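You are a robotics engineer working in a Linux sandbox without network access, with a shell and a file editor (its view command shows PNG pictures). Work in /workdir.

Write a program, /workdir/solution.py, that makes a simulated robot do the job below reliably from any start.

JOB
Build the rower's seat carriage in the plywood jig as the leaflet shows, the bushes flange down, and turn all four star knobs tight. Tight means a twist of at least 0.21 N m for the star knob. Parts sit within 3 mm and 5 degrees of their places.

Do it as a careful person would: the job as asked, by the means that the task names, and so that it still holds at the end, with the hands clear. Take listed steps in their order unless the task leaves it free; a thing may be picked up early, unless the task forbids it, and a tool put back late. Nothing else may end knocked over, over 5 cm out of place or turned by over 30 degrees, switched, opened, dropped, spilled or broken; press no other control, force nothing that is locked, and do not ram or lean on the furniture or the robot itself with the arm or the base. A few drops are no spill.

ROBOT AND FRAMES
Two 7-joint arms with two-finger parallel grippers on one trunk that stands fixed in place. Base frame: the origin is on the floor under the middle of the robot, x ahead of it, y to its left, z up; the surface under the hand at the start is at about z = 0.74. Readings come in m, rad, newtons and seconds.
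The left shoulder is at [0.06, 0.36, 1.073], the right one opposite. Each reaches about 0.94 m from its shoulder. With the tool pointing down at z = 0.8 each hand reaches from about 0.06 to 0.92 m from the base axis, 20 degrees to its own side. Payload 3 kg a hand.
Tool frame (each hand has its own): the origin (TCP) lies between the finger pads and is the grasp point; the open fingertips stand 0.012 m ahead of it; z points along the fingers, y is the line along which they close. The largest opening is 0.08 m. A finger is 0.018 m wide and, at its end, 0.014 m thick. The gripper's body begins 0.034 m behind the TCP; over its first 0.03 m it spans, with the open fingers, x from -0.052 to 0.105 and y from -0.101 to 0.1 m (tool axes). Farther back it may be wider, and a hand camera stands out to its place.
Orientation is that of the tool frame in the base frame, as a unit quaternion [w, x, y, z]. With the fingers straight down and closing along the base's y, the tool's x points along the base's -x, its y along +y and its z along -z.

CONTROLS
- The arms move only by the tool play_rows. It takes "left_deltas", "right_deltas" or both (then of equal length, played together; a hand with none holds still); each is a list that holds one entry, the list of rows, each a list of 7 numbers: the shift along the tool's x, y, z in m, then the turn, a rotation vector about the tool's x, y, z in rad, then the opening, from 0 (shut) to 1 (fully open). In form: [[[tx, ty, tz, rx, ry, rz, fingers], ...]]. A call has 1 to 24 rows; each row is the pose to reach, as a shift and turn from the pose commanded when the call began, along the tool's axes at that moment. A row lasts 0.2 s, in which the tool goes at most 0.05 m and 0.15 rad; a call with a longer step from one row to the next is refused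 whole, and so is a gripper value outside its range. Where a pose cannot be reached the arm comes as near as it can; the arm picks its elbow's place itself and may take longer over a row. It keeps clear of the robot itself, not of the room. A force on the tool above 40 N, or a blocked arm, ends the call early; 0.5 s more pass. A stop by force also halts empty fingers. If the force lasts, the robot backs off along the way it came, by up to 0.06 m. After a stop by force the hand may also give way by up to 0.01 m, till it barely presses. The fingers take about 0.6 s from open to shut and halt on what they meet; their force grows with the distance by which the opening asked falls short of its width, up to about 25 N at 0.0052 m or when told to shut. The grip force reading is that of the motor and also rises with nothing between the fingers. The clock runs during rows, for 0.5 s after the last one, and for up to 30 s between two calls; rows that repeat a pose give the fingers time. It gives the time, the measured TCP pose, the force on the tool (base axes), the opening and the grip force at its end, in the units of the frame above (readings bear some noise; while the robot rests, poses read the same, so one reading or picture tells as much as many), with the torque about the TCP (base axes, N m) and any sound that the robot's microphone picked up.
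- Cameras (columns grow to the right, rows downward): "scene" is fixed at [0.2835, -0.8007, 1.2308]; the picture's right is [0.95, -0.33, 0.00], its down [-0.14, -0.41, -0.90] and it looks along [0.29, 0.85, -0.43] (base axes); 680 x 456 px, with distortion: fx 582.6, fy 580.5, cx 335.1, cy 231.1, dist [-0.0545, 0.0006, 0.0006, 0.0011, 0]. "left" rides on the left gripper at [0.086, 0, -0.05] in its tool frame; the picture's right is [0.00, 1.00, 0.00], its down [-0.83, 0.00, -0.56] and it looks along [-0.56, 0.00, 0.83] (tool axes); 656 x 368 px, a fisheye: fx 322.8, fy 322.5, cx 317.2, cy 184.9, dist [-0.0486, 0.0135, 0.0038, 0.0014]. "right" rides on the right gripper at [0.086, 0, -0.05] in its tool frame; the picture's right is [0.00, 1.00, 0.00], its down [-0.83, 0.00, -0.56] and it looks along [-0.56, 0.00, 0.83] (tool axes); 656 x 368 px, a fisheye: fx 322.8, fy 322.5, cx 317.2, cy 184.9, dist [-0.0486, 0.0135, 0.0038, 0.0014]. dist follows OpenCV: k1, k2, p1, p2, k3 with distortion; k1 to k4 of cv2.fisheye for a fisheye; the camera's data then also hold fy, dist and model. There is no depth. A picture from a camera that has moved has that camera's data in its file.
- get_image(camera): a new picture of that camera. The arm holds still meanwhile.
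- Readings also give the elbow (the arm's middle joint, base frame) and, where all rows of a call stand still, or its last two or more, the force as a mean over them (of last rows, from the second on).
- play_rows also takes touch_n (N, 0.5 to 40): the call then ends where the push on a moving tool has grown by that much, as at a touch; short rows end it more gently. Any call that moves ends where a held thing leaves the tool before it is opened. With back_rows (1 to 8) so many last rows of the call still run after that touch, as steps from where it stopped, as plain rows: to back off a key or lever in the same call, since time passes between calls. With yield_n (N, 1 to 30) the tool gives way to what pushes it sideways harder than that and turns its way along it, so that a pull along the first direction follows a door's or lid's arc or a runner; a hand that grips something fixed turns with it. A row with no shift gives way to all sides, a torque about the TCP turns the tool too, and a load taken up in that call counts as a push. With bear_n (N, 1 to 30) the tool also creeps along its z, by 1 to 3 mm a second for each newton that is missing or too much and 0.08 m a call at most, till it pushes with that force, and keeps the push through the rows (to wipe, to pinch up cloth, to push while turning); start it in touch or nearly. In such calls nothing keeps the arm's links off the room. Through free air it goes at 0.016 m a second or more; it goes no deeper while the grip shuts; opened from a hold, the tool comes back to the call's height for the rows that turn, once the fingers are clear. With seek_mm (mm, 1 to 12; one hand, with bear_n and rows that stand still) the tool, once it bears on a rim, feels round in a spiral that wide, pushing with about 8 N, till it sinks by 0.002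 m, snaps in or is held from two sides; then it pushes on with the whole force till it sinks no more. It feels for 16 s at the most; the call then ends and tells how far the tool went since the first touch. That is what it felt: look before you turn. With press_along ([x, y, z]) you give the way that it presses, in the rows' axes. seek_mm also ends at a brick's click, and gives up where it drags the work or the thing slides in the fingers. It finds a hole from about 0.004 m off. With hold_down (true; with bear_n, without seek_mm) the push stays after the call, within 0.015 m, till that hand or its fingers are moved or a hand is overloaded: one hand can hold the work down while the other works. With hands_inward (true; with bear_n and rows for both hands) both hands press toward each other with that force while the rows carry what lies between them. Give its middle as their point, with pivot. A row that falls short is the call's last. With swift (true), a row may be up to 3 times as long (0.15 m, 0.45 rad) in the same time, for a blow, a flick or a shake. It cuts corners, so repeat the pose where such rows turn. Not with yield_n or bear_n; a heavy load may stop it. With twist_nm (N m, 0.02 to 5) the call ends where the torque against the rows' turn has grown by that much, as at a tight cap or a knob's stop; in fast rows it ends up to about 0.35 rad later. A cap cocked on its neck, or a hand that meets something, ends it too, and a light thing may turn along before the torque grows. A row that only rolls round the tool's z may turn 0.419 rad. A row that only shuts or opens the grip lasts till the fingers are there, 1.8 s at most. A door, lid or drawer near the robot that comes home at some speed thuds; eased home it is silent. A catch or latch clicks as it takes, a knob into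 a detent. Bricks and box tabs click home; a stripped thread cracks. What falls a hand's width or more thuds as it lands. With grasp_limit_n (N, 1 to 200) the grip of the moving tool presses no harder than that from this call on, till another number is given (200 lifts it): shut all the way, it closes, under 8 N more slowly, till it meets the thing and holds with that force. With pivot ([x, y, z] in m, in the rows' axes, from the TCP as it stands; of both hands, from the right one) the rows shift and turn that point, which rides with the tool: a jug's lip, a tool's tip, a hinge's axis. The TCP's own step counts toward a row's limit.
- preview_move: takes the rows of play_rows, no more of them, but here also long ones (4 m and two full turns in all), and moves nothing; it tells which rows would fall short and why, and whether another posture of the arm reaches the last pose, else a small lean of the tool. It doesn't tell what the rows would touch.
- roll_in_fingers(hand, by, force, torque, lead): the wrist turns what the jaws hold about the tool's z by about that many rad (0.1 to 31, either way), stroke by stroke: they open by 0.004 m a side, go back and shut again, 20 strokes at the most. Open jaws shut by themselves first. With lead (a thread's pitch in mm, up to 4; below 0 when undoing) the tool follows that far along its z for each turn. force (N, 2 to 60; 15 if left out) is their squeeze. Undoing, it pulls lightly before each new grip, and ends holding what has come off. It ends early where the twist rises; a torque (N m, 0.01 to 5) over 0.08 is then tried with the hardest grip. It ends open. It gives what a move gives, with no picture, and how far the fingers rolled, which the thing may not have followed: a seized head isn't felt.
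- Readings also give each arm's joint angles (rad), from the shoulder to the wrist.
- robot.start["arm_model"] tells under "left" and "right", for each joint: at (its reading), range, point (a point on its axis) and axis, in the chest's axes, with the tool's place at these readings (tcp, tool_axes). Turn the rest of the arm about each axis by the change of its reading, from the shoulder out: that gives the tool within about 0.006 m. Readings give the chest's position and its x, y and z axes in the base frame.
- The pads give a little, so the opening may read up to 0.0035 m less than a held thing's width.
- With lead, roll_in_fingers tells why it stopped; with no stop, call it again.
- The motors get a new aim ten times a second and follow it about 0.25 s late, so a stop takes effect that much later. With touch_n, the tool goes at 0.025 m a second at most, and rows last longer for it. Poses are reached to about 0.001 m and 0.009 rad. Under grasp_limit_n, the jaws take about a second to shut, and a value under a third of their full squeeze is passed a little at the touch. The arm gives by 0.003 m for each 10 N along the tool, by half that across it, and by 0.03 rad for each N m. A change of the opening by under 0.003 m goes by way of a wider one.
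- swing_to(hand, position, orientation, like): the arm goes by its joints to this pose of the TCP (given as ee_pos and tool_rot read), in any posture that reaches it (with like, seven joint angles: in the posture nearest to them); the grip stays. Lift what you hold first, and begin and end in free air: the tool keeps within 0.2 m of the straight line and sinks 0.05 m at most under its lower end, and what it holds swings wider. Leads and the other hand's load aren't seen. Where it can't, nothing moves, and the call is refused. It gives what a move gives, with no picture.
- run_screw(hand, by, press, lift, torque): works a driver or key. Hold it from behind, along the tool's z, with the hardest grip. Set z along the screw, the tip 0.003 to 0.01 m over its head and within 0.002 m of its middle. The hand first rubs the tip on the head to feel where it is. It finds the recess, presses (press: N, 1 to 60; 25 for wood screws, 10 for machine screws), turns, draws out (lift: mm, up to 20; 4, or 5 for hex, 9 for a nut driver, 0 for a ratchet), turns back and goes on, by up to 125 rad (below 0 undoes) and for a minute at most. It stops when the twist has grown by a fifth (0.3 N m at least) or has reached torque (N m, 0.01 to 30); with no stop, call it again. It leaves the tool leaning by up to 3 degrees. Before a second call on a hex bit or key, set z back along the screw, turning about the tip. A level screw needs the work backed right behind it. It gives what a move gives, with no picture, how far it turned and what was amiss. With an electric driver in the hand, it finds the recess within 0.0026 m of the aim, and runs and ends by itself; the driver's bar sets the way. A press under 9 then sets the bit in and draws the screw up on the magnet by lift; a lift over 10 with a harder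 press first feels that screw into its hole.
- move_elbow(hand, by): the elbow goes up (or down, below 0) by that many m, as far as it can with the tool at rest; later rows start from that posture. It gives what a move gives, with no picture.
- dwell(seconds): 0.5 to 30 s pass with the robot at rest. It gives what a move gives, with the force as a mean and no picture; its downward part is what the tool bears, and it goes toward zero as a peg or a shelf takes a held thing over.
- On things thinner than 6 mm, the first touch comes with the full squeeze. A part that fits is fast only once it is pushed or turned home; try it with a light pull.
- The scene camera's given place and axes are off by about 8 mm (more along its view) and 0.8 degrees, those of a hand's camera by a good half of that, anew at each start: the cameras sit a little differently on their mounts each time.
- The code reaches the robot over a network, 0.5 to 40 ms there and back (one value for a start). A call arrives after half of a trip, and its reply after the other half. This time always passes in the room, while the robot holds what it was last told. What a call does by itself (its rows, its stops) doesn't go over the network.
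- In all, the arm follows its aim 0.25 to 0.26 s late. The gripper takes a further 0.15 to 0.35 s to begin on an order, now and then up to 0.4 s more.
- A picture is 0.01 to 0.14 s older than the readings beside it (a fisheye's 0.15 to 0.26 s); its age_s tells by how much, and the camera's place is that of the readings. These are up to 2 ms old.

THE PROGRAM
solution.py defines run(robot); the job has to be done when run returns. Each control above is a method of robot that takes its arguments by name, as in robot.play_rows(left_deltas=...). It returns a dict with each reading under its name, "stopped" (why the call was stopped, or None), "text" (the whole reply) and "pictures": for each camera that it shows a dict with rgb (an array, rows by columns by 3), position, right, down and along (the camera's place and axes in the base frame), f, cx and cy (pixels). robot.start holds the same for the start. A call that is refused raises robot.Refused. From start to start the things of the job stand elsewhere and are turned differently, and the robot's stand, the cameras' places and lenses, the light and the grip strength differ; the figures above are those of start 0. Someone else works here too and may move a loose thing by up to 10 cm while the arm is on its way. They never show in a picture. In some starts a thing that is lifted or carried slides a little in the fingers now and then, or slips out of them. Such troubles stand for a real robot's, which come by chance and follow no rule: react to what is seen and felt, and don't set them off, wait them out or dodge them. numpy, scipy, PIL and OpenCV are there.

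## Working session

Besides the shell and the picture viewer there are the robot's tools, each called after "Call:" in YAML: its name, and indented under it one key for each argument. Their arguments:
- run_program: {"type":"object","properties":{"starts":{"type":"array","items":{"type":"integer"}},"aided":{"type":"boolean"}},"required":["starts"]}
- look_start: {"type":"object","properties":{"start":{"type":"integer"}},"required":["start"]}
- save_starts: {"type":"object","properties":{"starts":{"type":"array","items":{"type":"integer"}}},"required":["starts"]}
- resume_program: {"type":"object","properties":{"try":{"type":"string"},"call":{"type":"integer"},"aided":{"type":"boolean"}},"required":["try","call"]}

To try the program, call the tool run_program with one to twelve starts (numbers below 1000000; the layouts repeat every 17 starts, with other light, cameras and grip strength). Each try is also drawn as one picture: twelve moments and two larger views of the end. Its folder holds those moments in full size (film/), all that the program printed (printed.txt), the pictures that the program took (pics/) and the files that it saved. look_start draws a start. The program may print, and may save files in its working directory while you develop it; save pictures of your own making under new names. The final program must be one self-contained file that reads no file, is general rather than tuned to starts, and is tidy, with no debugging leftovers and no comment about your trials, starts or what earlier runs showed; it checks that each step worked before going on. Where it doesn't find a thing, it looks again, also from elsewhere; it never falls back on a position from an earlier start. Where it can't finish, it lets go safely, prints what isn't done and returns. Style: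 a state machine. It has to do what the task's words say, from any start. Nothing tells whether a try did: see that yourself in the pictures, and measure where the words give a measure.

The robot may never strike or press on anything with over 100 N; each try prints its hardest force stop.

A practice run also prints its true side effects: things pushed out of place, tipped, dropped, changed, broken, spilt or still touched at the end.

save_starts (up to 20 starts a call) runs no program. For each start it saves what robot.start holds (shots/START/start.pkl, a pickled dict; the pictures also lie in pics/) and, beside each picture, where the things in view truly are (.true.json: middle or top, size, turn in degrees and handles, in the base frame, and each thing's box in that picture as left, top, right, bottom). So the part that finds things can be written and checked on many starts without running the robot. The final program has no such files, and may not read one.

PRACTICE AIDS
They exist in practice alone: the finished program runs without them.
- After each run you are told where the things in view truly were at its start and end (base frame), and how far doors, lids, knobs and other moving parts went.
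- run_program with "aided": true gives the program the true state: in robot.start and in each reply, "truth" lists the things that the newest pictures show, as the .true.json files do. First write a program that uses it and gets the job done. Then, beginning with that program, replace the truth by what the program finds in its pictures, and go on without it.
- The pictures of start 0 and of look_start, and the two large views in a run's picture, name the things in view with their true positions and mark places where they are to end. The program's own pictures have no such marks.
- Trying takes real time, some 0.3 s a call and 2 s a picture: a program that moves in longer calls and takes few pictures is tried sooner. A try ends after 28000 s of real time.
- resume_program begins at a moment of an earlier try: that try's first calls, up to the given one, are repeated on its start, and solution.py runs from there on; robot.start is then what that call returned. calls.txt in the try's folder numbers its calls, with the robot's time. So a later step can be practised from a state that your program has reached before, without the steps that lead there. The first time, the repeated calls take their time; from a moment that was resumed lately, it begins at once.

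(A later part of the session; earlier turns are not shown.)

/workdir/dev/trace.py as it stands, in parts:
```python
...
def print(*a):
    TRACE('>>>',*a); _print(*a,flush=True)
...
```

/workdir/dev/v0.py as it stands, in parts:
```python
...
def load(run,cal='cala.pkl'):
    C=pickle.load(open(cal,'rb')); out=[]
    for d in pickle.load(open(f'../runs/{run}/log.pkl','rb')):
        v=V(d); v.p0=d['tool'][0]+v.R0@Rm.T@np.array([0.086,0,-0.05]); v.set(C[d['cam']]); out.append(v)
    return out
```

Call:
run_program:
  starts: [31,22,24,33,17,19,20,23,25,29,32,18]
  aided: true

```text
start 31: the program ran to its end; ended at 1609 s after 707 calls; force stops 0; side effects: none; picture: runs/013_start31/film.png
truly, at the start (base frame, m): flanged bush middle [0.439, 0.226, 0.766], turned -78.0 degrees; large roller middle [0.481, -0.186, 0.764], turned 17.0 degrees; flanged bush middle [0.826, 0.225, 0.766], turned -100.0 degrees; large roller middle [0.422, -0.46, 0.764], turned 173.0 degrees; flanged bush middle [0.397, 0.054, 0.766], turned -167.0 degrees; small roller middle [0.739, -0.144, 0.764], turned 166.0 degrees; flanged bush middle [0.659, 0.223, 0.775], turned -171.0 degrees; small roller middle [0.707, -0.264, 0.764], turned -104.0 degrees; seat block middle [0.427, -0.077, 0.766], turned 87.0 degrees; cover plate middle [0.816, -0.45, 0.761], turned 169.0 degrees; star knob middle [0.513, 0.199, 0.751], turned -88.0 degrees; star knob middle [0.439, 0.0, 0.751], turned -179.0 degrees; star knob middle [0.702, 0.365, 0.751], turned -100.0 degrees; star knob middle [0.735, -0.037, 0.751], turned -125.0 degrees; peg board middle [0.664, 0.178, 0.752], turned -93.0 degrees; axle plate middle [0.607, -0.1, 0.789], turned -90.0 degrees
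truly, at the end (base frame, m): large roller middle [0.634, -0.175, 0.788], turned 44.0 degrees; small roller middle [0.568, -0.147, 0.788], turned -133.0 degrees; small roller middle [0.569, -0.051, 0.788], turned -74.0 degrees; seat block middle [0.651, -0.099, 0.788], turned 90.0 degrees; cover plate middle [0.607, -0.1, 0.825], turned -90.0 degrees; star knob middle [0.569, -0.051, 0.829], turned 6.0 degrees; star knob middle [0.635, -0.024, 0.829], turned -32.0 degrees; star knob middle [0.569, -0.147, 0.829], turned -70.0 degrees; star knob middle [0.635, -0.174, 0.829], turned 80.0 degrees
The star knob is no longer where it was.
The seat carriage is built.
end 1453 1609.4 troubles 0

start 22: the program ran to its end; ended at 2415 s after 1351 calls; force stops 0; side effects: none; picture: runs/013_start22/film.png
truly, at the start (base frame, m): flanged bush middle [0.784, 0.214, 0.766], turned -120.0 degrees; large roller middle [0.496, -0.084, 0.764], turned 128.0 degrees; flanged bush middle [0.711, 0.235, 0.748], turned 11.0 degrees; large roller middle [0.415, 0.104, 0.764], turned 48.0 degrees; flanged bush middle [0.699, 0.567, 0.766], turned 118.0 degrees; small roller middle [0.737, 0.02, 0.764], turned -116.0 degrees; flanged bush middle [0.744, 0.146, 0.766], turned -98.0 degrees; small roller middle [0.42, -0.086, 0.764], turned 169.0 degrees; seat block middle [0.533, 0.35, 0.766], turned 148.0 degrees; cover plate middle [0.673, -0.278, 0.76], turned -43.0 degrees; star knob middle [0.661, 0.254, 0.754], turned -1.0 degrees; star knob middle [0.787, 0.374, 0.751], turned -164.0 degrees; star knob middle [0.53, 0.44, 0.751], turned -49.0 degrees; star knob middle [0.646, 0.33, 0.76], turned -109.0 degrees; plate rest middle [0.625, -0.219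, 0.746], turned -86.0 degrees; peg board middle [0.67, 0.395, 0.752], turned -90.0 degrees
truly, at the end (base frame, m): large roller middle [0.635, 0.025, 0.788], turned 164.0 degrees; small roller middle [0.568, 0.148, 0.788], turned 74.0 degrees; small roller middle [0.568, 0.051, 0.788], turned -137.0 degrees; cover plate middle [0.607, 0.099, 0.825], turned -90.0 degrees; star knob middle [0.635, 0.025, 0.829], turned -86.0 degrees; star knob middle [0.569, 0.147, 0.829], turned -40.0 degrees; star knob middle [0.569, 0.051, 0.829], turned -9.0 degrees; star knob middle [0.635, 0.175, 0.829], turned 35.0 degrees; plate rest middle [0.625, -0.219, 0.746], turned -86.0 degrees; peg board middle [0.67, 0.395, 0.752], turned -90.0 degrees
In grasp: the hand didn't get to the small roller.
In grasp: the hand didn't get to the seat block.
In grasp: the hand didn't get to the seat block.
In grasp: the hand didn't get to the seat block.
In approach: the left arm has no clear way to [0.562 0.333 0.838].
In approach: the left arm has no clear way to [0.547 0.342 0.837].
In approach: the left arm has no clear way to [0.525 0.356 0.837].
In grasp: the hand didn't get to the star knob.
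In grasp: the hand didn't get to the star knob.
The seat carriage is built.
end 2073 2415.2 troubles 9

start 24: the program ran to its end; ended at 1592 s after 711 calls; force stops 0; side effects: none; picture: runs/013_start24/film.png
truly, at the start (base frame, m): flanged bush middle [0.631, 0.164, 0.766], turned -164.0 degrees; large roller middle [0.567, -0.33, 0.764], turned 169.0 degrees; flanged bush middle [0.649, 0.395, 0.748], turned -104.0 degrees; large roller middle [0.629, -0.432, 0.764], turned 114.0 degrees; flanged bush middle [0.532, 0.152, 0.766], turned -130.0 degrees; small roller middle [0.702, -0.333, 0.764], turned -174.0 degrees; flanged bush middle [0.582, 0.063, 0.766], turned -25.0 degrees; small roller middle [0.582, -0.211, 0.764], turned -32.0 degrees; seat block middle [0.508, 0.05, 0.766], turned -149.0 degrees; cover plate middle [0.841, -0.334, 0.763], turned 90.0 degrees; star knob middle [0.944, 0.35, 0.751], turned 160.0 degrees; star knob middle [0.583, -0.036, 0.751], turned -97.0 degrees; star knob middle [0.589, 0.226, 0.751], turned 13.0 degrees; star knob middle [0.849, 0.019, 0.751], turned 16.0 degrees; peg board middle [0.741, 0.287, 0.752], turned -95.0 degrees; axle plate middle [0.707, -0.05, 0.789], turned -90.0 degrees
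truly, at the end (base frame, m): large roller middle [0.734, -0.125, 0.788], turned -164.0 degrees; small roller middle [0.669, -0.002, 0.788], turned -144.0 degrees; small roller middle [0.669, -0.098, 0.788], turned 6.0 degrees; cover plate middle [0.707, -0.05, 0.825], turned -90.0 degrees; star knob middle [0.669, -0.001, 0.829], turned 4.0 degrees; star knob middle [0.735, -0.125, 0.829], turned 95.0 degrees; star knob middle [0.735, 0.025, 0.829], turned 95.0 degrees; star knob middle [0.669, -0.097, 0.829], turned 107.0 degrees
The seat carriage is built.
end 1528 1592.2 troubles 0

start 33: the program ran to its end; ended at 3106 s after 2022 calls; force stops 0; side effects: none; picture: runs/013_start33/film.png
truly, at the start (base frame, m): flanged bush middle [0.886, 0.205, 0.766], turned -15.0 degrees; large roller middle [0.803, 0.03, 0.764], turned -166.0 degrees; flanged bush middle [0.665, 0.413, 0.748], turned -2.0 degrees; large roller middle [0.644, -0.363, 0.764], turned 27.0 degrees; flanged bush middle [0.682, 0.424, 0.766], turned -119.0 degrees; small roller middle [0.578, -0.227, 0.764], turned 10.0 degrees; flanged bush middle [0.567, 0.358, 0.766], turned -128.0 degrees; small roller middle [0.567, -0.344, 0.764], turned -31.0 degrees; seat block middle [0.472, 0.12, 0.766], turned -87.0 degrees; cover plate middle [0.796, -0.132, 0.757], turned -90.0 degrees; star knob middle [0.575, 0.22, 0.751], turned 20.0 degrees; star knob middle [0.548, 0.149, 0.751], turned -124.0 degrees; star knob middle [0.826, 0.266, 0.751], turned 54.0 degrees; star knob middle [0.461, -0.075, 0.751], turned -13.0 degrees; plate rest middle [0.745, -0.33, 0.746], turned -90.0 degrees; peg board middle [0.72, 0.245, 0.752], turned -90.0 degrees
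truly, at the end (base frame, m): large roller middle [0.684, -0.125, 0.788], turned 59.0 degrees; small roller middle [0.619, -0.002, 0.788], turned 158.0 degrees; small roller middle [0.619, -0.098, 0.788], turned 20.0 degrees; cover plate middle [0.656, -0.051, 0.825], turned -90.0 degrees; star knob middle [0.619, -0.002, 0.829], turned 53.0 degrees; star knob middle [0.685, 0.025, 0.829], turned -86.0 degrees; star knob middle [0.619, -0.098, 0.829], turned 157.0 degrees; star knob middle [0.685, -0.125, 0.829], turned 161.0 degrees
In mount: the bush doesn't go home.
In approach: the left arm stopped on its way: stopped in row 17 (left hand): the arm was blocked; the commanded pose is now the measured one.
In grasp: the hand didn't get to the bush.
In grasp: the hand didn't get to the small roller.
In grasp: the hand didn't get to the small roller.
In grasp: the hand didn't get to the small roller.
In grasp: the hand didn't get to the small roller.
In grasp: the hand didn't get to the small roller.
In grasp: the hand didn't get to the small roller.
In grasp: the hand didn't get to the small roller.
In grasp: the hand didn't get to the small roller.
In grasp: the hand didn't get to the small roller.
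In grasp: the hand didn't get to the small roller.
In grasp: the hand didn't get to the small roller.
In grasp: the hand didn't get to the small roller.
In carry: the small roller left the fingers.
In grasp: the hand didn't get to the small roller.
In grasp: the hand didn't get to the seat block.
In grasp: the hand didn't get to the cover plate.
The seat carriage is built.
end 2391 3105.7 troubles 19

start 17: the program ran to its end; ended at 1589 s after 728 calls; force stops 0; side effects: none; picture: runs/013_start17/film.png
truly, at the start (base frame, m): flanged bush middle [0.817, 0.137, 0.766], turned -84.0 degrees; large roller middle [0.721, -0.137, 0.764], turned -103.0 degrees; flanged bush middle [0.823, 0.236, 0.766], turned -45.0 degrees; large roller middle [0.697, -0.369, 0.764], turned -116.0 degrees; flanged bush middle [0.622, 0.321, 0.766], turned -81.0 degrees; small roller middle [0.507, -0.319, 0.764], turned 84.0 degrees; flanged bush middle [0.454, 0.038, 0.766], turned -142.0 degrees; small roller middle [0.625, -0.282, 0.764], turned 167.0 degrees; seat block middle [0.457, 0.194, 0.766], turned 17.0 degrees; cover plate middle [0.542, -0.161, 0.751], turned -8.0 degrees; star knob middle [0.672, 0.222, 0.76], turned 9.0 degrees; star knob middle [0.886, 0.384, 0.751], turned -174.0 degrees; star knob middle [0.672, 0.539, 0.751], turned 143.0 degrees; star knob middle [0.506, 0.336, 0.751], turned -163.0 degrees; peg board middle [0.72, 0.345, 0.752], turned -90.0 degrees; plate rest middle [0.745, -0.23, 0.746], turned -90.0 degrees
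truly, at the end (base frame, m): large roller middle [0.685, -0.025, 0.788], turned -57.0 degrees; small roller middle [0.618, 0.098, 0.788], turned 112.0 degrees; small roller middle [0.618, 0.003, 0.788], turned -161.0 degrees; cover plate middle [0.656, 0.049, 0.825], turned -90.0 degrees; star knob middle [0.685, -0.025, 0.829], turned -141.0 degrees; star knob middle [0.619, 0.002, 0.829], turned -166.0 degrees; star knob middle [0.618, 0.098, 0.829], turned -163.0 degrees; star knob middle [0.684, 0.125, 0.829], turned -88.0 degrees
The large roller is no longer where it was.
In grasp: the hand didn't get to the seat block.
The seat carriage is built.
end 1420 1588.9 troubles 1

start 19: the program ran to its end; ended at 749 s after 540 calls; force stops 0; side effects: none; picture: runs/013_start19/film.png
truly, at the start (base frame, m): flanged bush middle [0.717, 0.266, 0.775], turned -42.0 degrees; large roller middle [0.72, -0.461, 0.764], turned 87.0 degrees; flanged bush middle [0.777, 0.082, 0.766], turned -139.0 degrees; large roller middle [0.502, -0.122, 0.764], turned 12.0 degrees; flanged bush middle [0.816, 0.416, 0.766], turned 151.0 degrees; small roller middle [0.589, -0.236, 0.764], turned 75.0 degrees; flanged bush middle [0.719, 0.473, 0.766], turned 8.0 degrees; small roller middle [0.505, -0.218, 0.764], turned -140.0 degrees; seat block middle [0.583, 0.268, 0.766], turned -75.0 degrees; cover plate middle [0.888, -0.34, 0.76], turned 80.0 degrees; star knob middle [0.701, 0.182, 0.76], turned -12.0 degrees; star knob middle [0.791, -0.008, 0.751], turned -128.0 degrees; star knob middle [0.807, 0.24, 0.751], turned -134.0 degrees; star knob middle [0.805, 0.173, 0.751], turned 10.0 degrees; peg board middle [0.695, 0.284, 0.752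], turned -94.0 degrees; axle plate middle [0.657, 0.0, 0.789], turned -90.0 degrees
truly, at the end (base frame, m): flanged bush middle [0.686, 0.075, 0.788], turned -69.0 degrees; large roller middle [0.72, -0.461, 0.764], turned 87.0 degrees; flanged bush middle [0.619, 0.048, 0.788], turned -141.0 degrees; large roller middle [0.502, -0.122, 0.764], turned 12.0 degrees; flanged bush middle [0.686, 0.028, 0.77], turned -150.0 degrees; small roller middle [0.589, -0.236, 0.764], turned 75.0 degrees; flanged bush middle [0.685, -0.075, 0.788], turned -11.0 degrees; small roller middle [0.505, -0.218, 0.764], turned -140.0 degrees; seat block middle [0.583, 0.268, 0.766], turned -75.0 degrees; cover plate middle [0.888, -0.34, 0.76], turned 80.0 degrees; star knob middle [0.5, 0.12, 0.751], turned -105.0 degrees; star knob middle [0.46, 0.2, 0.751], turned -135.0 degrees; star knob middle [0.807, 0.24, 0.751], turned -134.0 degrees; star knob middle [0.459, 0.042, 0.751], turned 101.0 degrees
In carry: the bush left the fingers.
No bush can be picked as things stand.
No bush can be picked as things stand.
No bush can be picked as things stand.
No bush can be picked as things stand.
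Not done: bush, large roller, large roller, small roller, small roller, seat block, cover plate, star knob, star knob, star knob, star knob.
end 809 749.1 troubles 1

start 20: the program ran to its end; ended at 2085 s after 1108 calls; force stops 0; side effects: none; picture: runs/013_start20/film.png
truly, at the start (base frame, m): flanged bush middle [0.542, 0.221, 0.766], turned -99.0 degrees; large roller middle [0.764, -0.155, 0.764], turned 83.0 degrees; flanged bush middle [0.783, 0.561, 0.766], turned 88.0 degrees; large roller middle [0.482, -0.114, 0.764], turned 13.0 degrees; flanged bush middle [0.454, 0.273, 0.766], turned 119.0 degrees; small roller middle [0.625, -0.435, 0.764], turned 80.0 degrees; flanged bush middle [0.83, 0.08, 0.766], turned 63.0 degrees; small roller middle [0.645, -0.209, 0.764], turned -179.0 degrees; seat block middle [0.798, -0.045, 0.766], turned 45.0 degrees; cover plate middle [0.864, -0.308, 0.76], turned -84.0 degrees; star knob middle [0.85, 0.361, 0.751], turned -109.0 degrees; star knob middle [0.714, 0.443, 0.76], turned 111.0 degrees; star knob middle [0.664, 0.52, 0.751], turned -81.0 degrees; star knob middle [0.553, 0.349, 0.751], turned -67.0 degrees; axle plate middle [0.657, 0.05, 0.789], turned -90.0 degrees; peg board middle [0.72, 0.345, 0.752], turned -90.0 degrees
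truly, at the end (base frame, m): large roller middle [0.684, -0.025, 0.788], turned 150.0 degrees; small roller middle [0.618, 0.098, 0.788], turned 106.0 degrees; small roller middle [0.618, 0.002, 0.788], turned -154.0 degrees; cover plate middle [0.656, 0.05, 0.825], turned -90.0 degrees; star knob middle [0.618, 0.098, 0.829], turned 8.0 degrees; star knob middle [0.685, -0.025, 0.829], turned -142.0 degrees; star knob middle [0.619, 0.002, 0.829], turned -111.0 degrees; star knob middle [0.684, 0.125, 0.829], turned -29.0 degrees
In carry: the large roller left the fingers.
In grasp: the hand didn't get to the large roller.
In grasp: the hand didn't get to the large roller.
In grasp: the hand didn't get to the cover plate.
In grasp: the hand didn't get to the star knob.
In grasp: the hand didn't get to the star knob.
The seat carriage is built.
end 1792 2084.9 troubles 6

start 23: the program ran to its end; ended at 1516 s after 671 calls; force stops 0; side effects: none; picture: runs/013_start23/film.png
truly, at the start (base frame, m): flanged bush middle [0.637, 0.262, 0.775], turned 18.0 degrees; large roller middle [0.369, -0.216, 0.764], turned 43.0 degrees; flanged bush middle [0.78, -0.095, 0.766], turned 67.0 degrees; large roller middle [0.44, -0.045, 0.764], turned -109.0 degrees; flanged bush middle [0.477, 0.341, 0.766], turned -93.0 degrees; small roller middle [0.481, -0.388, 0.764], turned -5.0 degrees; flanged bush middle [0.453, 0.019, 0.766], turned 24.0 degrees; small roller middle [0.684, -0.541, 0.764], turned -81.0 degrees; seat block middle [0.526, 0.105, 0.766], turned 90.0 degrees; cover plate middle [0.676, -0.29, 0.76], turned -175.0 degrees; star knob middle [0.728, -0.041, 0.751], turned -179.0 degrees; star knob middle [0.791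, 0.282, 0.751], turned -19.0 degrees; star knob middle [0.731, -0.1, 0.751], turned 92.0 degrees; star knob middle [0.779, -0.029, 0.751], turned 78.0 degrees; peg board middle [0.68, 0.194, 0.752], turned -97.0 degrees; axle plate middle [0.607, -0.1, 0.789], turned -90.0 degrees
truly, at the end (base frame, m): large roller middle [0.635, -0.175, 0.788], turned -79.0 degrees; small roller middle [0.569, -0.149, 0.788], turned 22.0 degrees; small roller middle [0.568, -0.052, 0.788], turned -45.0 degrees; cover plate middle [0.607, -0.099, 0.825], turned -90.0 degrees; star knob middle [0.635, -0.175, 0.829], turned 139.0 degrees; star knob middle [0.569, -0.148, 0.829], turned 50.0 degrees; star knob middle [0.635, -0.025, 0.829], turned 95.0 degrees; star knob middle [0.569, -0.052, 0.829], turned -28.0 degrees
The seat carriage is built.
end 1367 1516.2 troubles 0

start 25: the program ran to its end; ended at 1880 s after 943 calls; force stops 0; side effects: none; picture: runs/013_start25/film.png
truly, at the start (base frame, m): flanged bush middle [0.593, 0.465, 0.766], turned -153.0 degrees; large roller middle [0.575, 0.201, 0.764], turned 119.0 degrees; flanged bush middle [0.77, 0.593, 0.766], turned -156.0 degrees; large roller middle [0.719, -0.088, 0.764], turned 88.0 degrees; flanged bush middle [0.841, 0.098, 0.766], turned -172.0 degrees; small roller middle [0.459, -0.102, 0.764], turned 25.0 degrees; flanged bush middle [0.68, 0.251, 0.766], turned 157.0 degrees; small roller middle [0.683, -0.227, 0.764], turned 135.0 degrees; seat block middle [0.56, 0.333, 0.766], turned 136.0 degrees; cover plate middle [0.733, -0.391, 0.751], turned 177.0 degrees; star knob middle [0.68, 0.56, 0.751], turned 127.0 degrees; star knob middle [0.91, 0.504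, 0.751], turned 124.0 degrees; star knob middle [0.817, -0.056, 0.751], turned 159.0 degrees; star knob middle [0.653, 0.35, 0.751], turned 38.0 degrees; axle plate middle [0.707, 0.1, 0.789], turned -90.0 degrees; peg board middle [0.77, 0.395, 0.752], turned -90.0 degrees
truly, at the end (base frame, m): large roller middle [0.735, 0.025, 0.788], turned 165.0 degrees; small roller middle [0.669, 0.148, 0.788], turned 61.0 degrees; small roller middle [0.669, 0.051, 0.788], turned 162.0 degrees; cover plate middle [0.706, 0.099, 0.825], turned -90.0 degrees; star knob middle [0.735, 0.025, 0.829], turned -137.0 degrees; star knob middle [0.669, 0.051, 0.829], turned 38.0 degrees; star knob middle [0.734, 0.175, 0.829], turned 30.0 degrees; star knob middle [0.669, 0.147, 0.829], turned 120.0 degrees
In grasp: the hand didn't get to the bush.
In grasp: the hand didn't get to the large roller.
In grasp: the hand didn't get to the star knob.
In grasp: the hand didn't get to the star knob.
The seat carriage is built.
end 1590 1879.7 troubles 4

start 29: the program ran to its end; ended at 1517 s after 664 calls; force stops 0; side effects: none; picture: runs/013_start29/film.png
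truly, at the start (base frame, m): flanged bush middle [0.72, 0.22, 0.766], turned -170.0 degrees; large roller middle [0.389, -0.084, 0.764], turned 166.0 degrees; flanged bush middle [0.573, 0.411, 0.766], turned -34.0 degrees; large roller middle [0.696, -0.077, 0.764], turned -141.0 degrees; flanged bush middle [0.836, 0.515, 0.766], turned -15.0 degrees; small roller middle [0.458, -0.276, 0.764], turned 26.0 degrees; flanged bush middle [0.722, 0.11, 0.766], turned -30.0 degrees; small roller middle [0.587, -0.38, 0.764], turned -85.0 degrees; seat block middle [0.497, 0.407, 0.766], turned 117.0 degrees; cover plate middle [0.755, -0.255, 0.761], turned 56.0 degrees; star knob middle [0.779, 0.455, 0.751], turned 7.0 degrees; star knob middle [0.685, 0.562, 0.751], turned 98.0 degrees; star knob middle [0.727, 0.163, 0.751], turned 111.0 degrees; star knob middle [0.734, -0.011, 0.751], turned 8.0 degrees; peg board middle [0.67, 0.395, 0.752], turned -90.0 degrees; plate rest middle [0.744, -0.188, 0.746], turned -110.0 degrees
truly, at the end (base frame, m): large roller middle [0.634, 0.025, 0.788], turned -108.0 degrees; small roller middle [0.569, 0.053, 0.788], turned 60.0 degrees; small roller middle [0.569, 0.148, 0.788], turned -46.0 degrees; cover plate middle [0.607, 0.1, 0.825], turned -90.0 degrees; star knob middle [0.569, 0.148, 0.829], turned 124.0 degrees; star knob middle [0.569, 0.052, 0.829], turned -85.0 degrees; star knob middle [0.635, 0.175, 0.829], turned 92.0 degrees; star knob middle [0.634, 0.025, 0.829], turned -130.0 degrees; peg board middle [0.67, 0.395, 0.752], turned -90.0 degrees
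The seat carriage is built.
end 1380 1517.1 troubles 0

start 32: the program ran to its end; ended at 1912 s after 970 calls; force stops 0; side effects: none; picture: runs/013_start32/film.png
truly, at the start (base frame, m): flanged bush middle [0.486, 0.329, 0.766], turned 144.0 degrees; large roller middle [0.456, -0.217, 0.764], turned 158.0 degrees; flanged bush middle [0.739, 0.474, 0.766], turned 96.0 degrees; large roller middle [0.477, -0.365, 0.764], turned 17.0 degrees; flanged bush middle [0.664, 0.31, 0.775], turned -20.0 degrees; small roller middle [0.763, -0.357, 0.764], turned 6.0 degrees; flanged bush middle [0.645, 0.192, 0.775], turned -133.0 degrees; small roller middle [0.439, -0.031, 0.764], turned -11.0 degrees; seat block middle [0.491, 0.063, 0.766], turned -64.0 degrees; cover plate middle [0.657, -0.277, 0.763], turned -96.0 degrees; star knob middle [0.913, 0.266, 0.751], turned -130.0 degrees; star knob middle [0.654, 0.239, 0.76], turned -4.0 degrees; star knob middle [0.78, 0.291, 0.751], turned -72.0 degrees; star knob middle [0.475, 0.383, 0.751], turned -8.0 degrees; peg board middle [0.67, 0.285, 0.752], turned -92.0 degrees; axle plate middle [0.607, 0.0, 0.789], turned -90.0 degrees
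truly, at the end (base frame, m): large roller middle [0.636, -0.075, 0.788], turned -102.0 degrees; large roller middle [0.635, 0.075, 0.788], turned 53.0 degrees; small roller middle [0.569, 0.047, 0.788], turned 29.0 degrees; small roller middle [0.57, -0.049, 0.788], turned 16.0 degrees; seat block middle [0.651, 0.0, 0.788], turned -90.0 degrees; cover plate middle [0.606, -0.001, 0.825], turned -90.0 degrees; star knob middle [0.569, -0.048, 0.829], turned -23.0 degrees; star knob middle [0.635, 0.075, 0.829], turned 92.0 degrees; star knob middle [0.569, 0.048, 0.829], turned -5.0 degrees; star knob middle [0.635, -0.075, 0.829], turned 51.0 degrees; plate rest middle [0.658, -0.277, 0.746], turned -96.0 degrees; peg board middle [0.67, 0.285, 0.752], turned -92.0 degrees
In grasp: the hand didn't get to the large roller.
In grasp: the hand didn't get to the large roller.
In grasp: the hand didn't get to the large roller.
In grasp: the hand didn't get to the large roller.
In grasp: the hand didn't get to the cover plate.
The seat carriage is built.
end 1636 1912.4 troubles 5

start 18: the program ran to its end; ended at 1426 s after 620 calls; force stops 0; side effects: none; picture: runs/013_start18/film.png
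truly, at the start (base frame, m): flanged bush middle [0.653, 0.473, 0.775], turned -17.0 degrees; large roller middle [0.459, -0.21, 0.764], turned -127.0 degrees; flanged bush middle [0.706, 0.231, 0.766], turned 95.0 degrees; large roller middle [0.777, 0.044, 0.764], turned -3.0 degrees; flanged bush middle [0.734, 0.17, 0.766], turned 94.0 degrees; small roller middle [0.388, 0.044, 0.764], turned -177.0 degrees; flanged bush middle [0.536, 0.601, 0.766], turned -65.0 degrees; small roller middle [0.415, -0.017, 0.764], turned -21.0 degrees; seat block middle [0.489, 0.306, 0.766], turned 89.0 degrees; cover plate middle [0.703, -0.219, 0.763], turned -62.0 degrees; star knob middle [0.612, 0.348, 0.76], turned -71.0 degrees; star knob middle [0.481, 0.407, 0.751], turned -32.0 degrees; star knob middle [0.562, 0.522, 0.751], turned 105.0 degrees; star knob middle [0.776, 0.269, 0.751], turned 17.0 degrees; axle plate middle [0.607, 0.1, 0.789], turned -90.0 degrees; plate rest middle [0.684, -0.234, 0.746], turned -76.0 degrees
truly, at the end (base frame, m): large roller middle [0.634, 0.026, 0.788], turned -90.0 degrees; small roller middle [0.568, 0.148, 0.788], turned 159.0 degrees; small roller middle [0.568, 0.052, 0.788], turned 31.0 degrees; cover plate middle [0.606, 0.101, 0.825], turned -90.0 degrees; star knob middle [0.635, 0.175, 0.829], turned 33.0 degrees; star knob middle [0.569, 0.148, 0.829], turned 35.0 degrees; star knob middle [0.635, 0.025, 0.829], turned -169.0 degrees; star knob middle [0.569, 0.052, 0.829], turned 98.0 degrees; peg board middle [0.67, 0.395, 0.752], turned -90.0 degrees
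In mount: the star knob met something above its place.
The seat carriage is built.
end 1297 1425.5 troubles 1
```

```bash
cd /workdir; ls runs/013_start33; cat > dev/a5.py <<'E'
from t7 import *
for run in sys.argv[1:]:
    C=pickle.load(open(f'/workdir/runs/{run}/calls.pkl','rb'))
    for i,c in enumerate(C):
        if c['name']=='play_rows' and c['stack'][2:4]==['feel','grasp'] and c.get('stopped') or c['name']=='play_rows' and c['stack'][2:4]==['feel','mount'] and c.get('stopped') and len(list(c['args'].values())[0][0])<8 and abs(list(c['args'].values())[0][0][-1][2]-0.0165)<0.003:
            h='left' if 'left_deltas' in c['args'] else 'right'; p=C[i-1]
            print(run[9:],i,c['stack'][3],h,len(c['args'][h+'_deltas'][0]),c['stopped'][:60],'went',(np.array(c[h+'_ee_pos'])-p[h+'_ee_pos']).round(4),'F',p[h+'_ft_force'],c[h+'_ft_force'],c[h+'_ee_pos'],np.array(c[h+'_joint angles']).round(1))
E
cd dev; python3 a5.py 013_start33 013_start22 013_start32 013_start25 013_start20 013_start17 013_start18 | cut -c1-300
```

```text
calls.pkl
calls.txt
film
film.png
log.pkl
pics
printed.txt
solution.py
trace.txt
33 461 grasp left 13 stopped in row 13 (left hand): the force on the tool changed went [ 0.0051 -0.0129 -0.0462] F [0.7, -0.7, 0.8] [-1.6, -0.3, 0.6] [0.4114, 0.2996, 0.7546] [ 0.4  0.3 -0.1  2.6  1.7  0.3 -2.6]
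33 1896 mount right 5 stopped in row 4 (right hand): the force on the tool changed went [ 0.0004  0.001  -0.0077] F [0.5, 0.4, -0.4] [-0.5, 0.2, -0.1] [0.6856, -0.1245, 0.843] [ 0.3  0.7  0.1  1.7 -0.1  0.8 -0.6]
33 1936 mount left 5 stopped in row 4 (left hand): the force on the tool changed  went [ 0.0004 -0.0001 -0.0084] F [0.3, 0.0, -0.9] [-0.1, -0.2, 0.4] [0.6847, 0.0252, 0.8419] [ 0.2  0.8  0.3  1.5 -0.3  0.9 -0.4]
33 1969 mount left 5 stopped in row 4 (left hand): the force on the tool changed  went [ 0.     -0.0004 -0.0072] F [0.2, -0.8, -0.1] [0.7, -0.8, -2.5] [0.6191, -0.0022, 0.8428] [ 0.3  0.7  0.3  1.7 -0.2  0.8 -0.3]
33 2008 mount left 5 stopped in row 4 (left hand): the force on the tool changed  went [-0.0009 -0.0007 -0.0074] F [0.7, 0.2, 1.0] [0.7, -0.3, 0.5] [0.6181, -0.0978, 0.8432] [ 0.5  0.8  0.2  1.4 -0.2  0.9 -0.2]
22 1036 grasp right 13 stopped in row 13 (right hand): the force on the tool change went [-0.0007  0.0045 -0.049 ] F [-0.4, 0.2, 0.8] [-0.1, -0.3, 0.3] [0.6742, -0.2785, 0.7655] [-0.1  0.7  0.2  1.9 -0.1  0.5 -2.2]
22 1152 mount right 5 stopped in row 4 (right hand): the force on the tool changed went [-0.0003 -0.0005 -0.0065] F [0.3, 0.0, -0.5] [0.7, -0.2, -0.7] [0.6351, 0.0255, 0.8415] [ 0.5  0.7  0.1  1.6 -0.1  0.8 -0.4]
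22 1259 mount left 5 stopped in row 3 (left hand): the force on the tool changed  went [ 0.      0.0001 -0.0068] F [0.0, -0.1, 0.5] [0.1, -0.8, -1.1] [0.6351, 0.1747, 0.8423] [ 0.1  0.5  0.3  2.  -0.2  0.6 -0.6]
22 1298 mount left 5 stopped in row 3 (left hand): the force on the tool changed  went [-0.0005  0.0007 -0.0057] F [-1.1, 0.1, -0.8] [0.6, 0.1, -0.1] [0.5688, 0.1489, 0.8429] [ 0.1  0.4  0.3  2.2 -0.2  0.6 -0.5]
22 1337 mount left 5 stopped in row 3 (left hand): the force on the tool changed  went [-0.0012  0.0001 -0.0051] F [-0.6, 0.5, -0.5] [0.6, 0.1, 0.2] [0.5684, 0.0525, 0.8417] [ 0.1  0.5  0.4  2.  -0.3  0.6 -0.3]
32 700 grasp right 13 stopped in row 13 (right hand): the force on the tool change went [-0.0009 -0.0004 -0.0493] F [-0.4, -0.1, 0.0] [0.0, -0.1, -0.8] [0.6542, -0.2781, 0.7683] [-0.   0.7  0.1  2.  -0.2  0.5 -1.2]
32 810 mount left 5 stopped in row 4 (left hand): the force on the tool changed  went [-0.0003  0.     -0.0065] F [-0.2, 0.2, -0.4] [0.0, -0.9, -1.0] [0.6344, 0.0754, 0.8427] [ 0.1  0.6  0.4  1.8 -0.3  0.7 -0.4]
32 847 mount left 5 stopped in row 4 (left hand): the force on the tool changed  went [-0.0003  0.0001 -0.0069] F [0.3, 0.2, 0.4] [0.0, 0.0, -0.4] [0.5686, 0.0482, 0.8425] [ 0.3  0.5  0.3  2.  -0.2  0.6 -0.3]
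32 890 mount left 5 stopped in row 4 (left hand): the force on the tool changed  went [-0.0003 -0.0002 -0.0058] F [0.0, 0.6, 0.0] [-0.7, -0.1, -0.4] [0.6344, -0.0743, 0.8472] [ 0.5  0.8  0.1  1.5 -0.1  0.8 -0.3]
32 956 mount right 5 stopped in row 4 (right hand): the force on the tool changed went [-0.0003 -0.0006 -0.0064] F [-0.5, -0.5, 0.1] [0.1, -0.9, 0.0] [0.5688, -0.0482, 0.8422] [ 0.2  0.5  0.4  2.  -0.3  0.6 -0.3]
25 784 mount left 5 stopped in row 4 (left hand): the force on the tool changed  went [-0.0003  0.0001 -0.0074] F [0.4, 0.8, -0.6] [-2.9, -0.1, 0.3] [0.7354, 0.1749, 0.8424] [ 0.1  0.8  0.3  1.6 -0.2  0.8 -0.6]
25 823 mount left 5 stopped in row 4 (left hand): the force on the tool changed  went [ 0.0003 -0.0002 -0.0073] F [-0.1, 0.0, 0.1] [0.1, -0.7, -0.3] [0.6692, 0.1485, 0.8425] [ 0.2  0.6  0.2  1.8 -0.2  0.7 -0.6]
25 862 mount left 5 stopped in row 4 (left hand): the force on the tool changed  went [-0.0005 -0.0003 -0.0066] F [0.1, -0.6, 0.1] [-0.9, 0.5, -0.3] [0.7345, 0.0254, 0.8424] [ 0.3  0.9  0.2  1.2 -0.2  1.  -0.5]
25 929 mount left 5 stopped in row 3 (left hand): the force on the tool changed  went [-0.0005 -0.0011 -0.006 ] F [-0.5, -0.2, 0.6] [-0.9, -0.1, 0.0] [0.6686, 0.0521, 0.8432] [ 0.4  0.7  0.   1.7 -0.   0.8 -0.6]
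20 917 mount left 5 stopped in row 4 (left hand): the force on the tool changed  went [-0.0003  0.0006 -0.0064] F [0.4, 0.3, 0.0] [4.4, 0.8, -2.0] [0.6841, 0.1251, 0.8431] [ 0.1  0.7  0.3  1.7 -0.3  0.8 -0.5]
20 953 mount left 5 stopped in row 3 (left hand): the force on the tool changed  went [ 0.0007  0.0001 -0.0063] F [0.4, 0.7, -0.2] [0.8, 0.3, -0.5] [0.6187, 0.0973, 0.8421] [ 0.2  0.5  0.2  2.  -0.2  0.7 -0.5]
20 992 mount left 5 stopped in row 4 (left hand): the force on the tool changed  went [ 0.0017  0.0003 -0.0059] F [0.3, 0.6, 0.1] [3.1, -2.5, -2.7] [0.6841, -0.0238, 0.8428] [ 0.4  0.9  0.2  1.4 -0.2  0.9 -0.4]
20 1094 mount left 5 stopped in row 3 (left hand): the force on the tool changed  went [ 0.0006  0.0007 -0.0062] F [0.2, 0.2, 0.8] [3.0, 0.8, -0.1] [0.6182, 0.0021, 0.8435] [ 0.2  0.7  0.4  1.8 -0.3  0.8 -0.3]
17 574 mount right 5 stopped in row 4 (right hand): the force on the tool changed went [ 0.      0.0003 -0.0079] F [0.1, 0.0, 0.1] [-0.5, 0.6, 0.2] [0.6854, -0.0246, 0.8413] [ 0.6  0.8 -0.1  1.5  0.1  0.8 -0.6]
17 615 mount left 5 stopped in row 4 (left hand): the force on the tool changed  went [ 0.0001  0.0009 -0.0081] F [-0.7, -1.1, -0.1] [0.1, 0.4, 0.1] [0.6852, 0.125, 0.8428] [ 0.3  0.7  0.   1.7 -0.   0.7 -0.7]
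17 651 mount left 5 stopped in row 4 (left hand): the force on the tool changed  went [-0.0003  0.0001 -0.0075] F [-0.5, 0.8, 0.5] [0.0, 0.8, -1.1] [0.6185, 0.0977, 0.8422] [ 0.2  0.5  0.3  2.  -0.2  0.7 -0.5]
17 713 mount left 5 stopped in row 4 (left hand): the force on the tool changed  went [-0.0006  0.001  -0.0082] F [0.6, -0.4, -0.3] [0.6, 0.0, -0.4] [0.6183, 0.0028, 0.8415] [ 0.3  0.7  0.3  1.8 -0.3  0.8 -0.3]
18 458 mount left 5 stopped in row 4 (left hand): the force on the tool changed  went [-0.0005  0.0007 -0.0064] F [1.0, -0.1, -0.6] [0.4, -0.8, 1.2] [0.6345, 0.1753, 0.8427] [ 0.1  0.5  0.2  2.  -0.2  0.6 -0.6]
18 497 mount left 5 stopped in row 3 (left hand): the force on the tool changed  went [ 0.0001  0.0006 -0.0067] F [0.0, -0.2, -0.6] [1.7, 0.2, 0.9] [0.5679, 0.1488, 0.8435] [-0.   0.4  0.4  2.2 -0.3  0.6 -0.5]
18 536 mount left 5 stopped in row 3 (left hand): the force on the tool changed  went [-0.0003  0.0006 -0.0064] F [0.3, 0.6, -0.4] [-0.8, 0.0, 0.8] [0.6348, 0.0253, 0.8422] [ 0.2  0.7  0.4  1.7 -0.3  0.8 -0.3]Traceback (most recent call last):
  File "/workdir/dev/a5.py", line 7, in <module>
    print(run[9:],i,c['stack'][3],h,len(c['args'][h+'_deltas'][0]),c['stopped'][:60],'went',(np.array(c[h+'_ee_pos'])-p[h+'_ee_pos']).round(4),'F',p[h+'_ft_force'],c[h+'_ft_force'],c[h+'_ee_pos'],np.array(c[h+'_joint angles']).round(1))
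                                                                                                                      ~^^^^^^^^^^^^^
KeyError: 'left_ee_pos'
```

```bash
cd /workdir; grep -v -E "follow|slot|elbow|  now" runs/013_start33/trace.txt | cut -c1-250 | head -120
```

```text
[  36 v11 c36] jig [ 0.657 -0.05   0.74 ] [-0.     0.    -0.001] [0.674] 10
[  70 v21 c69] jig [ 0.657 -0.05   0.741] [ 0.     0.    -0.002] [0.675] 10
[ 100 v30 c99] off [-0.8  4.  -2.2] {}
[ 393 v39 c126] survey 18 (leaflet [ 0.973 -0.067  0.873] 0.754) (cover plate [ 0.797 -0.132  0.757] 0.882) (bush [0.665 0.413 0.749] 0.534) missing []
[ 405 v41 c132] approach bush [0.567 0.358 0.766] 0.563 0.526 0.599
[ 409 v41 c142] grasp left (0.0312 [ 0. -0.  0.]) margin 0.012 False [ 0.233 -0.    -0.501] 0.0134
[ 415 v42 c146] load [-0.949  0.105  0.466] [-0.     0.018  0.   ] [0.529] 1.54
[ 421 v42 c154] felt [ 0.2 -0.5 52.1]
[ 427 v42 c155] sought [-1.707  0.929 -0.812] True
[ 431 v43 c160] inspect bush [-0.   0.  -3.2] 0.408
[ 433 v44 c163] inspect bush [-0.2  0.2 -3. ] 0.593
[ 436 v45 c166] inspect bush [-0.545  0.338 -2.346] 0.654
[ 443 v47 c173] approach bush [0.681 0.424 0.766] 0.468 0.368 0.578
[ 447 v47 c183] grasp left (0.336 [-0. -0.  0.]) margin 0.012 False [-0.594  0.    -0.1  ] 0.0135
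[ 450 v47 c185] off [ 0.2  0.3 -4.1] {}
[ 452 v48 c187] load [ 0.31  -0.015  0.106] [-0.     0.036  0.   ] [0.101] 1.34
[ 459 v48 c195] felt [ 0.1 -0.2 14.3]
[ 463 v48 c196] sought [-1.5  0.6 13.4] True
[ 463 v48 c196] >>> In mount: the bush doesn't go home.
[ 468 v49 c199] load [0.733 0.2   1.05 ] [-0.001 -0.009  0.   ] [0.173] 1.49
[ 468 v49 c199] set down bush [0.5  0.   0.78] (-0.785 [-0.  0.  0.])
[ 471 v49 c201] touched [-0.6 -0.1 14.2]
[ 476 v50 c208] off [-1.9 -0.4 -4.1] {}
[ 479 v51 c211] off [-2.5  0.3 -3.2] {}
[ 481 v52 c213] approach bush [ 0.5   -0.     0.766] 0.628 0.603 0.654
[ 482 v52 c215] off [-3.4  0.9 -2.2] {}
[ 485 v52 c222] grasp right (0.12 [ 0.  0. -0.]) margin 0.012 False [-0.316  0.     0.3  ] 0.0132
[ 491 v53 c226] load [-0.214  0.171  0.129] [-0.     0.015 -0.   ] [0.848] 0.669
[ 497 v53 c231] felt [ 0.095  0.47  -0.911]
[ 501 v54 c236] inspect bush [-0.114  0.336  1.487] 0.696
[ 506 v54 c238] off [-3.6  3.9  4.9] {}
[ 511 v56 c243] approach bush [0.886 0.206 0.766] 0.731 0.755 0.707
[ 519 v56 c253] grasp left (-0.381 [-0.097 -0.243  0.   ]) margin 0.012 False [-0.681  0.     0.594] 0.0137
[ 522 v57 c256] load [-0.637  0.16   0.076] [-0.001  0.015  0.001] [0.606] 1.05
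[ 523 v57 c256] set down bush [ 0.499 -0.     0.78 ] (-4.44e-16 [-0.    -0.262  0.   ])
[ 526 v57 c257] off [-2.988 -2.6    0.802] {}
[ 528 v57 c258] touched [ 0.512 -1.2   -0.398]
[ 534 v58 c265] >>> In approach: the left arm stopped on its way: stopped in row 17 (left hand): the arm was blocked; the commanded pose is now the measured one.
[ 553 v64 c287] off [-5.2  4.1  1.3] {}
[ 565 v68 c300] off [3.5 2.4 0.6] {}
[ 572 v71 c309] off [ 2.1  1.4 -3.6] {}
[ 577 v73 c315] off [ 5.7  0.9 -2.6] {}
[ 579 v74 c318] off [ 5.2  0.1 -2. ] {}
[ 589 v76 c323] survey 18 (leaflet [ 0.973 -0.067  0.873] 0.754) (cover plate [ 0.797 -0.132  0.756] 0.872) (bush [0.665 0.413 0.75 ] 0.525) missing []
[ 593 v76 c324] off [ 1.8 -4.1 -0.8] {}
[ 597 v78 c329] approach bush [ 0.501 -0.002  0.764] 0.626 0.653 0.599
[ 602 v78 c339] grasp right (0.00912 [ 0.002  0.006 -0.   ]) margin 0.012 False [-0.224 -0.     0.532] 0.0134
[ 607 v79 c343] load [ 0.135  0.154 -1.529] [-0.001  0.013 -0.   ] [0.585] 1.75
[ 613 v79 c351] felt [ 0.4  0.4 50.5]
[ 621 v79 c352] sought [ 1.557  0.88  -2.643] True
[ 625 v80 c357] inspect bush [-0.007  0.097  1.532] 0.722
[ 630 v80 c359] off [ 0.1 -4.5  4.4] {}
[ 635 v82 c364] approach bush [0.665 0.413 0.747] 0.784 0.774 0.795
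[ 637 v82 c367] off [-1.3 -3.8 -0.4] {'touch_n': 4.0}
[ 637 v82 c367] >>> In grasp: the hand didn't get to the bush.
[ 644 v83 c373] off [-1.7 -3.4  3.6] {}
[ 652 v86 c382] off [ 0.1 -4.9  1.9] {}
[ 660 v89 c393] off [-1.8 -6.   0.7] {}
[ 662 v90 c396] off [ 1.2 -6.2 -2.6] {}
[ 664 v91 c399] off [ 2.4 -5.1 -3.1] {}
[ 670 v93 c406] off [ 0.8  1.  -4.6] {}
[ 691 v100 c426] survey 18 (leaflet [ 0.974 -0.066  0.873] 0.766) (cover plate [ 0.797 -0.132  0.756] 0.889) (bush [0.665 0.413 0.747] 0.526) missing []
[ 697 v101 c431] off [-1.3 -3.7  1.5] {}
[ 699 v102 c433] approach bush [0.665 0.413 0.747] 0.766 0.75 0.781
[ 703 v102 c443] grasp left (-1.56 [ 0.034  0.    -0.   ]) margin 0.012 False [-0.039 -0.     0.133] 0.0125
[ 706 v103 c446] load [0. 0. 0.] [-0. -0. -0.] [0.] 1.26e-13
[ 707 v103 c446] set down bush [0.415 0.293 0.755] (-1.18 [ 0.047  0.02  -0.   ])
[ 711 v103 c448] touched [ 0.616 -1.193 -1.861]
[ 720 v106 c459] approach bush [0.421 0.279 0.747] 0.738 0.708 0.769
[ 725 v106 c469] grasp left (-1.17 [-0.302 -0.126  0.   ]) margin 0.012 True [0.456 0.    1.108] 0.0124
[ 728 v107 c472] load [-0.991  0.094 -0.638] [ 0.    -0.011  0.002] [0.348] 1.47
[ 728 v107 c472] set down bush [0.467 0.353 0.788] (-0.785 [ 0.926  0.926 -0.   ])
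[ 733 v107 c474] touched [-0.32  -0.18   0.025]
[ 741 v110 c485] approach bush [0.461 0.359 0.764] 0.531 0.525 0.537
[ 746 v110 c494] grasp left (0.155 [-0.    -0.005  0.   ]) margin 0.012 False [ 0.268  0.    -0.064] 0.0131
[ 751 v111 c498] load [-0.294  0.086 -1.811] [0.    0.015 0.   ] [0.564] 2.03
[ 759 v111 c506] felt [-0.079  0.103 -2.948]
[ 763 v112 c511] inspect bush [ 0.037 -0.044 -1.415] 0.64
[ 764 v112 c512] off [-0.1 -1.9  5.2] {}
[ 769 v114 c518] approach large roller [ 0.644 -0.363  0.764] 0.906 0.89 0.923
[ 774 v114 c528] grasp right (-0.0348 [-0. -0.  0.]) margin 0.012 False [-0.931 -0.    -0.406] 0.0439
[ 779 v115 c532] load [-0.735  0.206  1.03 ] [-0.001  0.024 -0.   ] [0.61] 2.05
[ 786 v115 c540] felt [ 0.629  0.576 -1.206]
[ 790 v116 c545] inspect large roller [0.09  0.345 0.472] 0.863
[ 793 v116 c547] off [0.9 0.2 5.5] {}
[ 795 v117 c550] off [ 0.2 -0.6  5. ] {}
[ 797 v118 c552] approach large roller [0.803 0.03  0.764] 0.828 0.839 0.816
[ 797 v118 c553] off [ 0.2 -0.1  4.7] {}
[ 798 v118 c554] off [0.5 0.9 5.2] {}
[ 802 v118 c562] grasp left (0.455 [ 0.058 -0.118  0.   ]) margin 0.012 False [-0.026  0.     0.105] 0.0429
[ 807 v119 c566] load [-0.339  0.01   0.898] [0.    0.025 0.   ] [0.456] 1.75
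[ 815 v119 c574] felt [-0.178  0.284 -1.113]
[ 819 v120 c579] inspect large roller [-0.003  0.442 -0.708] 0.876
[ 821 v120 c581] off [-1.6  5.8  0.9] {}
[ 823 v121 c584] off [-1.3  4.3  1.9] {}
[ 825 v122 c586] approach small roller [ 0.578 -0.227  0.764] 0.886 0.89 0.883
[ 825 v122 c587] off [-1.3  4.2  1.8] {}
[ 826 v122 c588] off [-1.1  5.5  1.4] {}
[ 827 v122 c589] off [-2.4  3.6  0.6] {'touch_n': 4.0}
[ 827 v122 c589] >>> In grasp: the hand didn't get to the small roller.
[ 829 v122 c592] off [-1.8  7.1 -0.6] {}
[ 831 v123 c595] off [-2.   3.5 -1.3] {}
[ 833 v124 c598] off [0.3 4.5 0.5] {}
[ 835 v125 c601] off [-1.5  3.9  1.2] {}
[ 839 v127 c607] off [-0.9  6.3 -2.7] {}
[ 841 v128 c610] off [ 1.7  6.3 -1.8] {}
[ 844 v129 c613] off [ 1.1  5.7 -0.6] {}
[ 846 v130 c616] off [-2.7  4.  -1.1] {}
[ 848 v131 c619] off [ 0.2  4.1 -0.5] {}
[ 850 v131 c620] off [ 1.8 -0.4  3.6] {}
[ 866 v139 c645] off [-2.5  0.6 -3.3] {}
[ 870 v140 c647] survey 18 (leaflet [ 0.974 -0.066  0.873] 0.766) (cover plate [ 0.797 -0.132  0.757] 0.873) (star knob [0.548 0.149 0.75 ] 0.741) missing []
[ 877 v142 c654] approach small roller [ 0.578 -0.227  0.764] 0.889 0.886 0.892
[ 879 v142 c657] off [-2.   4.4  0.2] {'touch_n': 4.0}
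[ 879 v142 c657] >>> In grasp: the hand didn't get to the small roller.
[ 880 v142 c658] off [-2.2  4.2  1.2] {'touch_n': 10}
[ 881 v142 c659] off [-2.1  4.1  1.1] {}
[ 881 v142 c660] off [-4.1  3.  -0.8] {}
[ 885 v144 c666] off [-2.3  3.3  1.2] {}
[ 887 v145 c669] off [-3.9  6.7  2.7] {}
```

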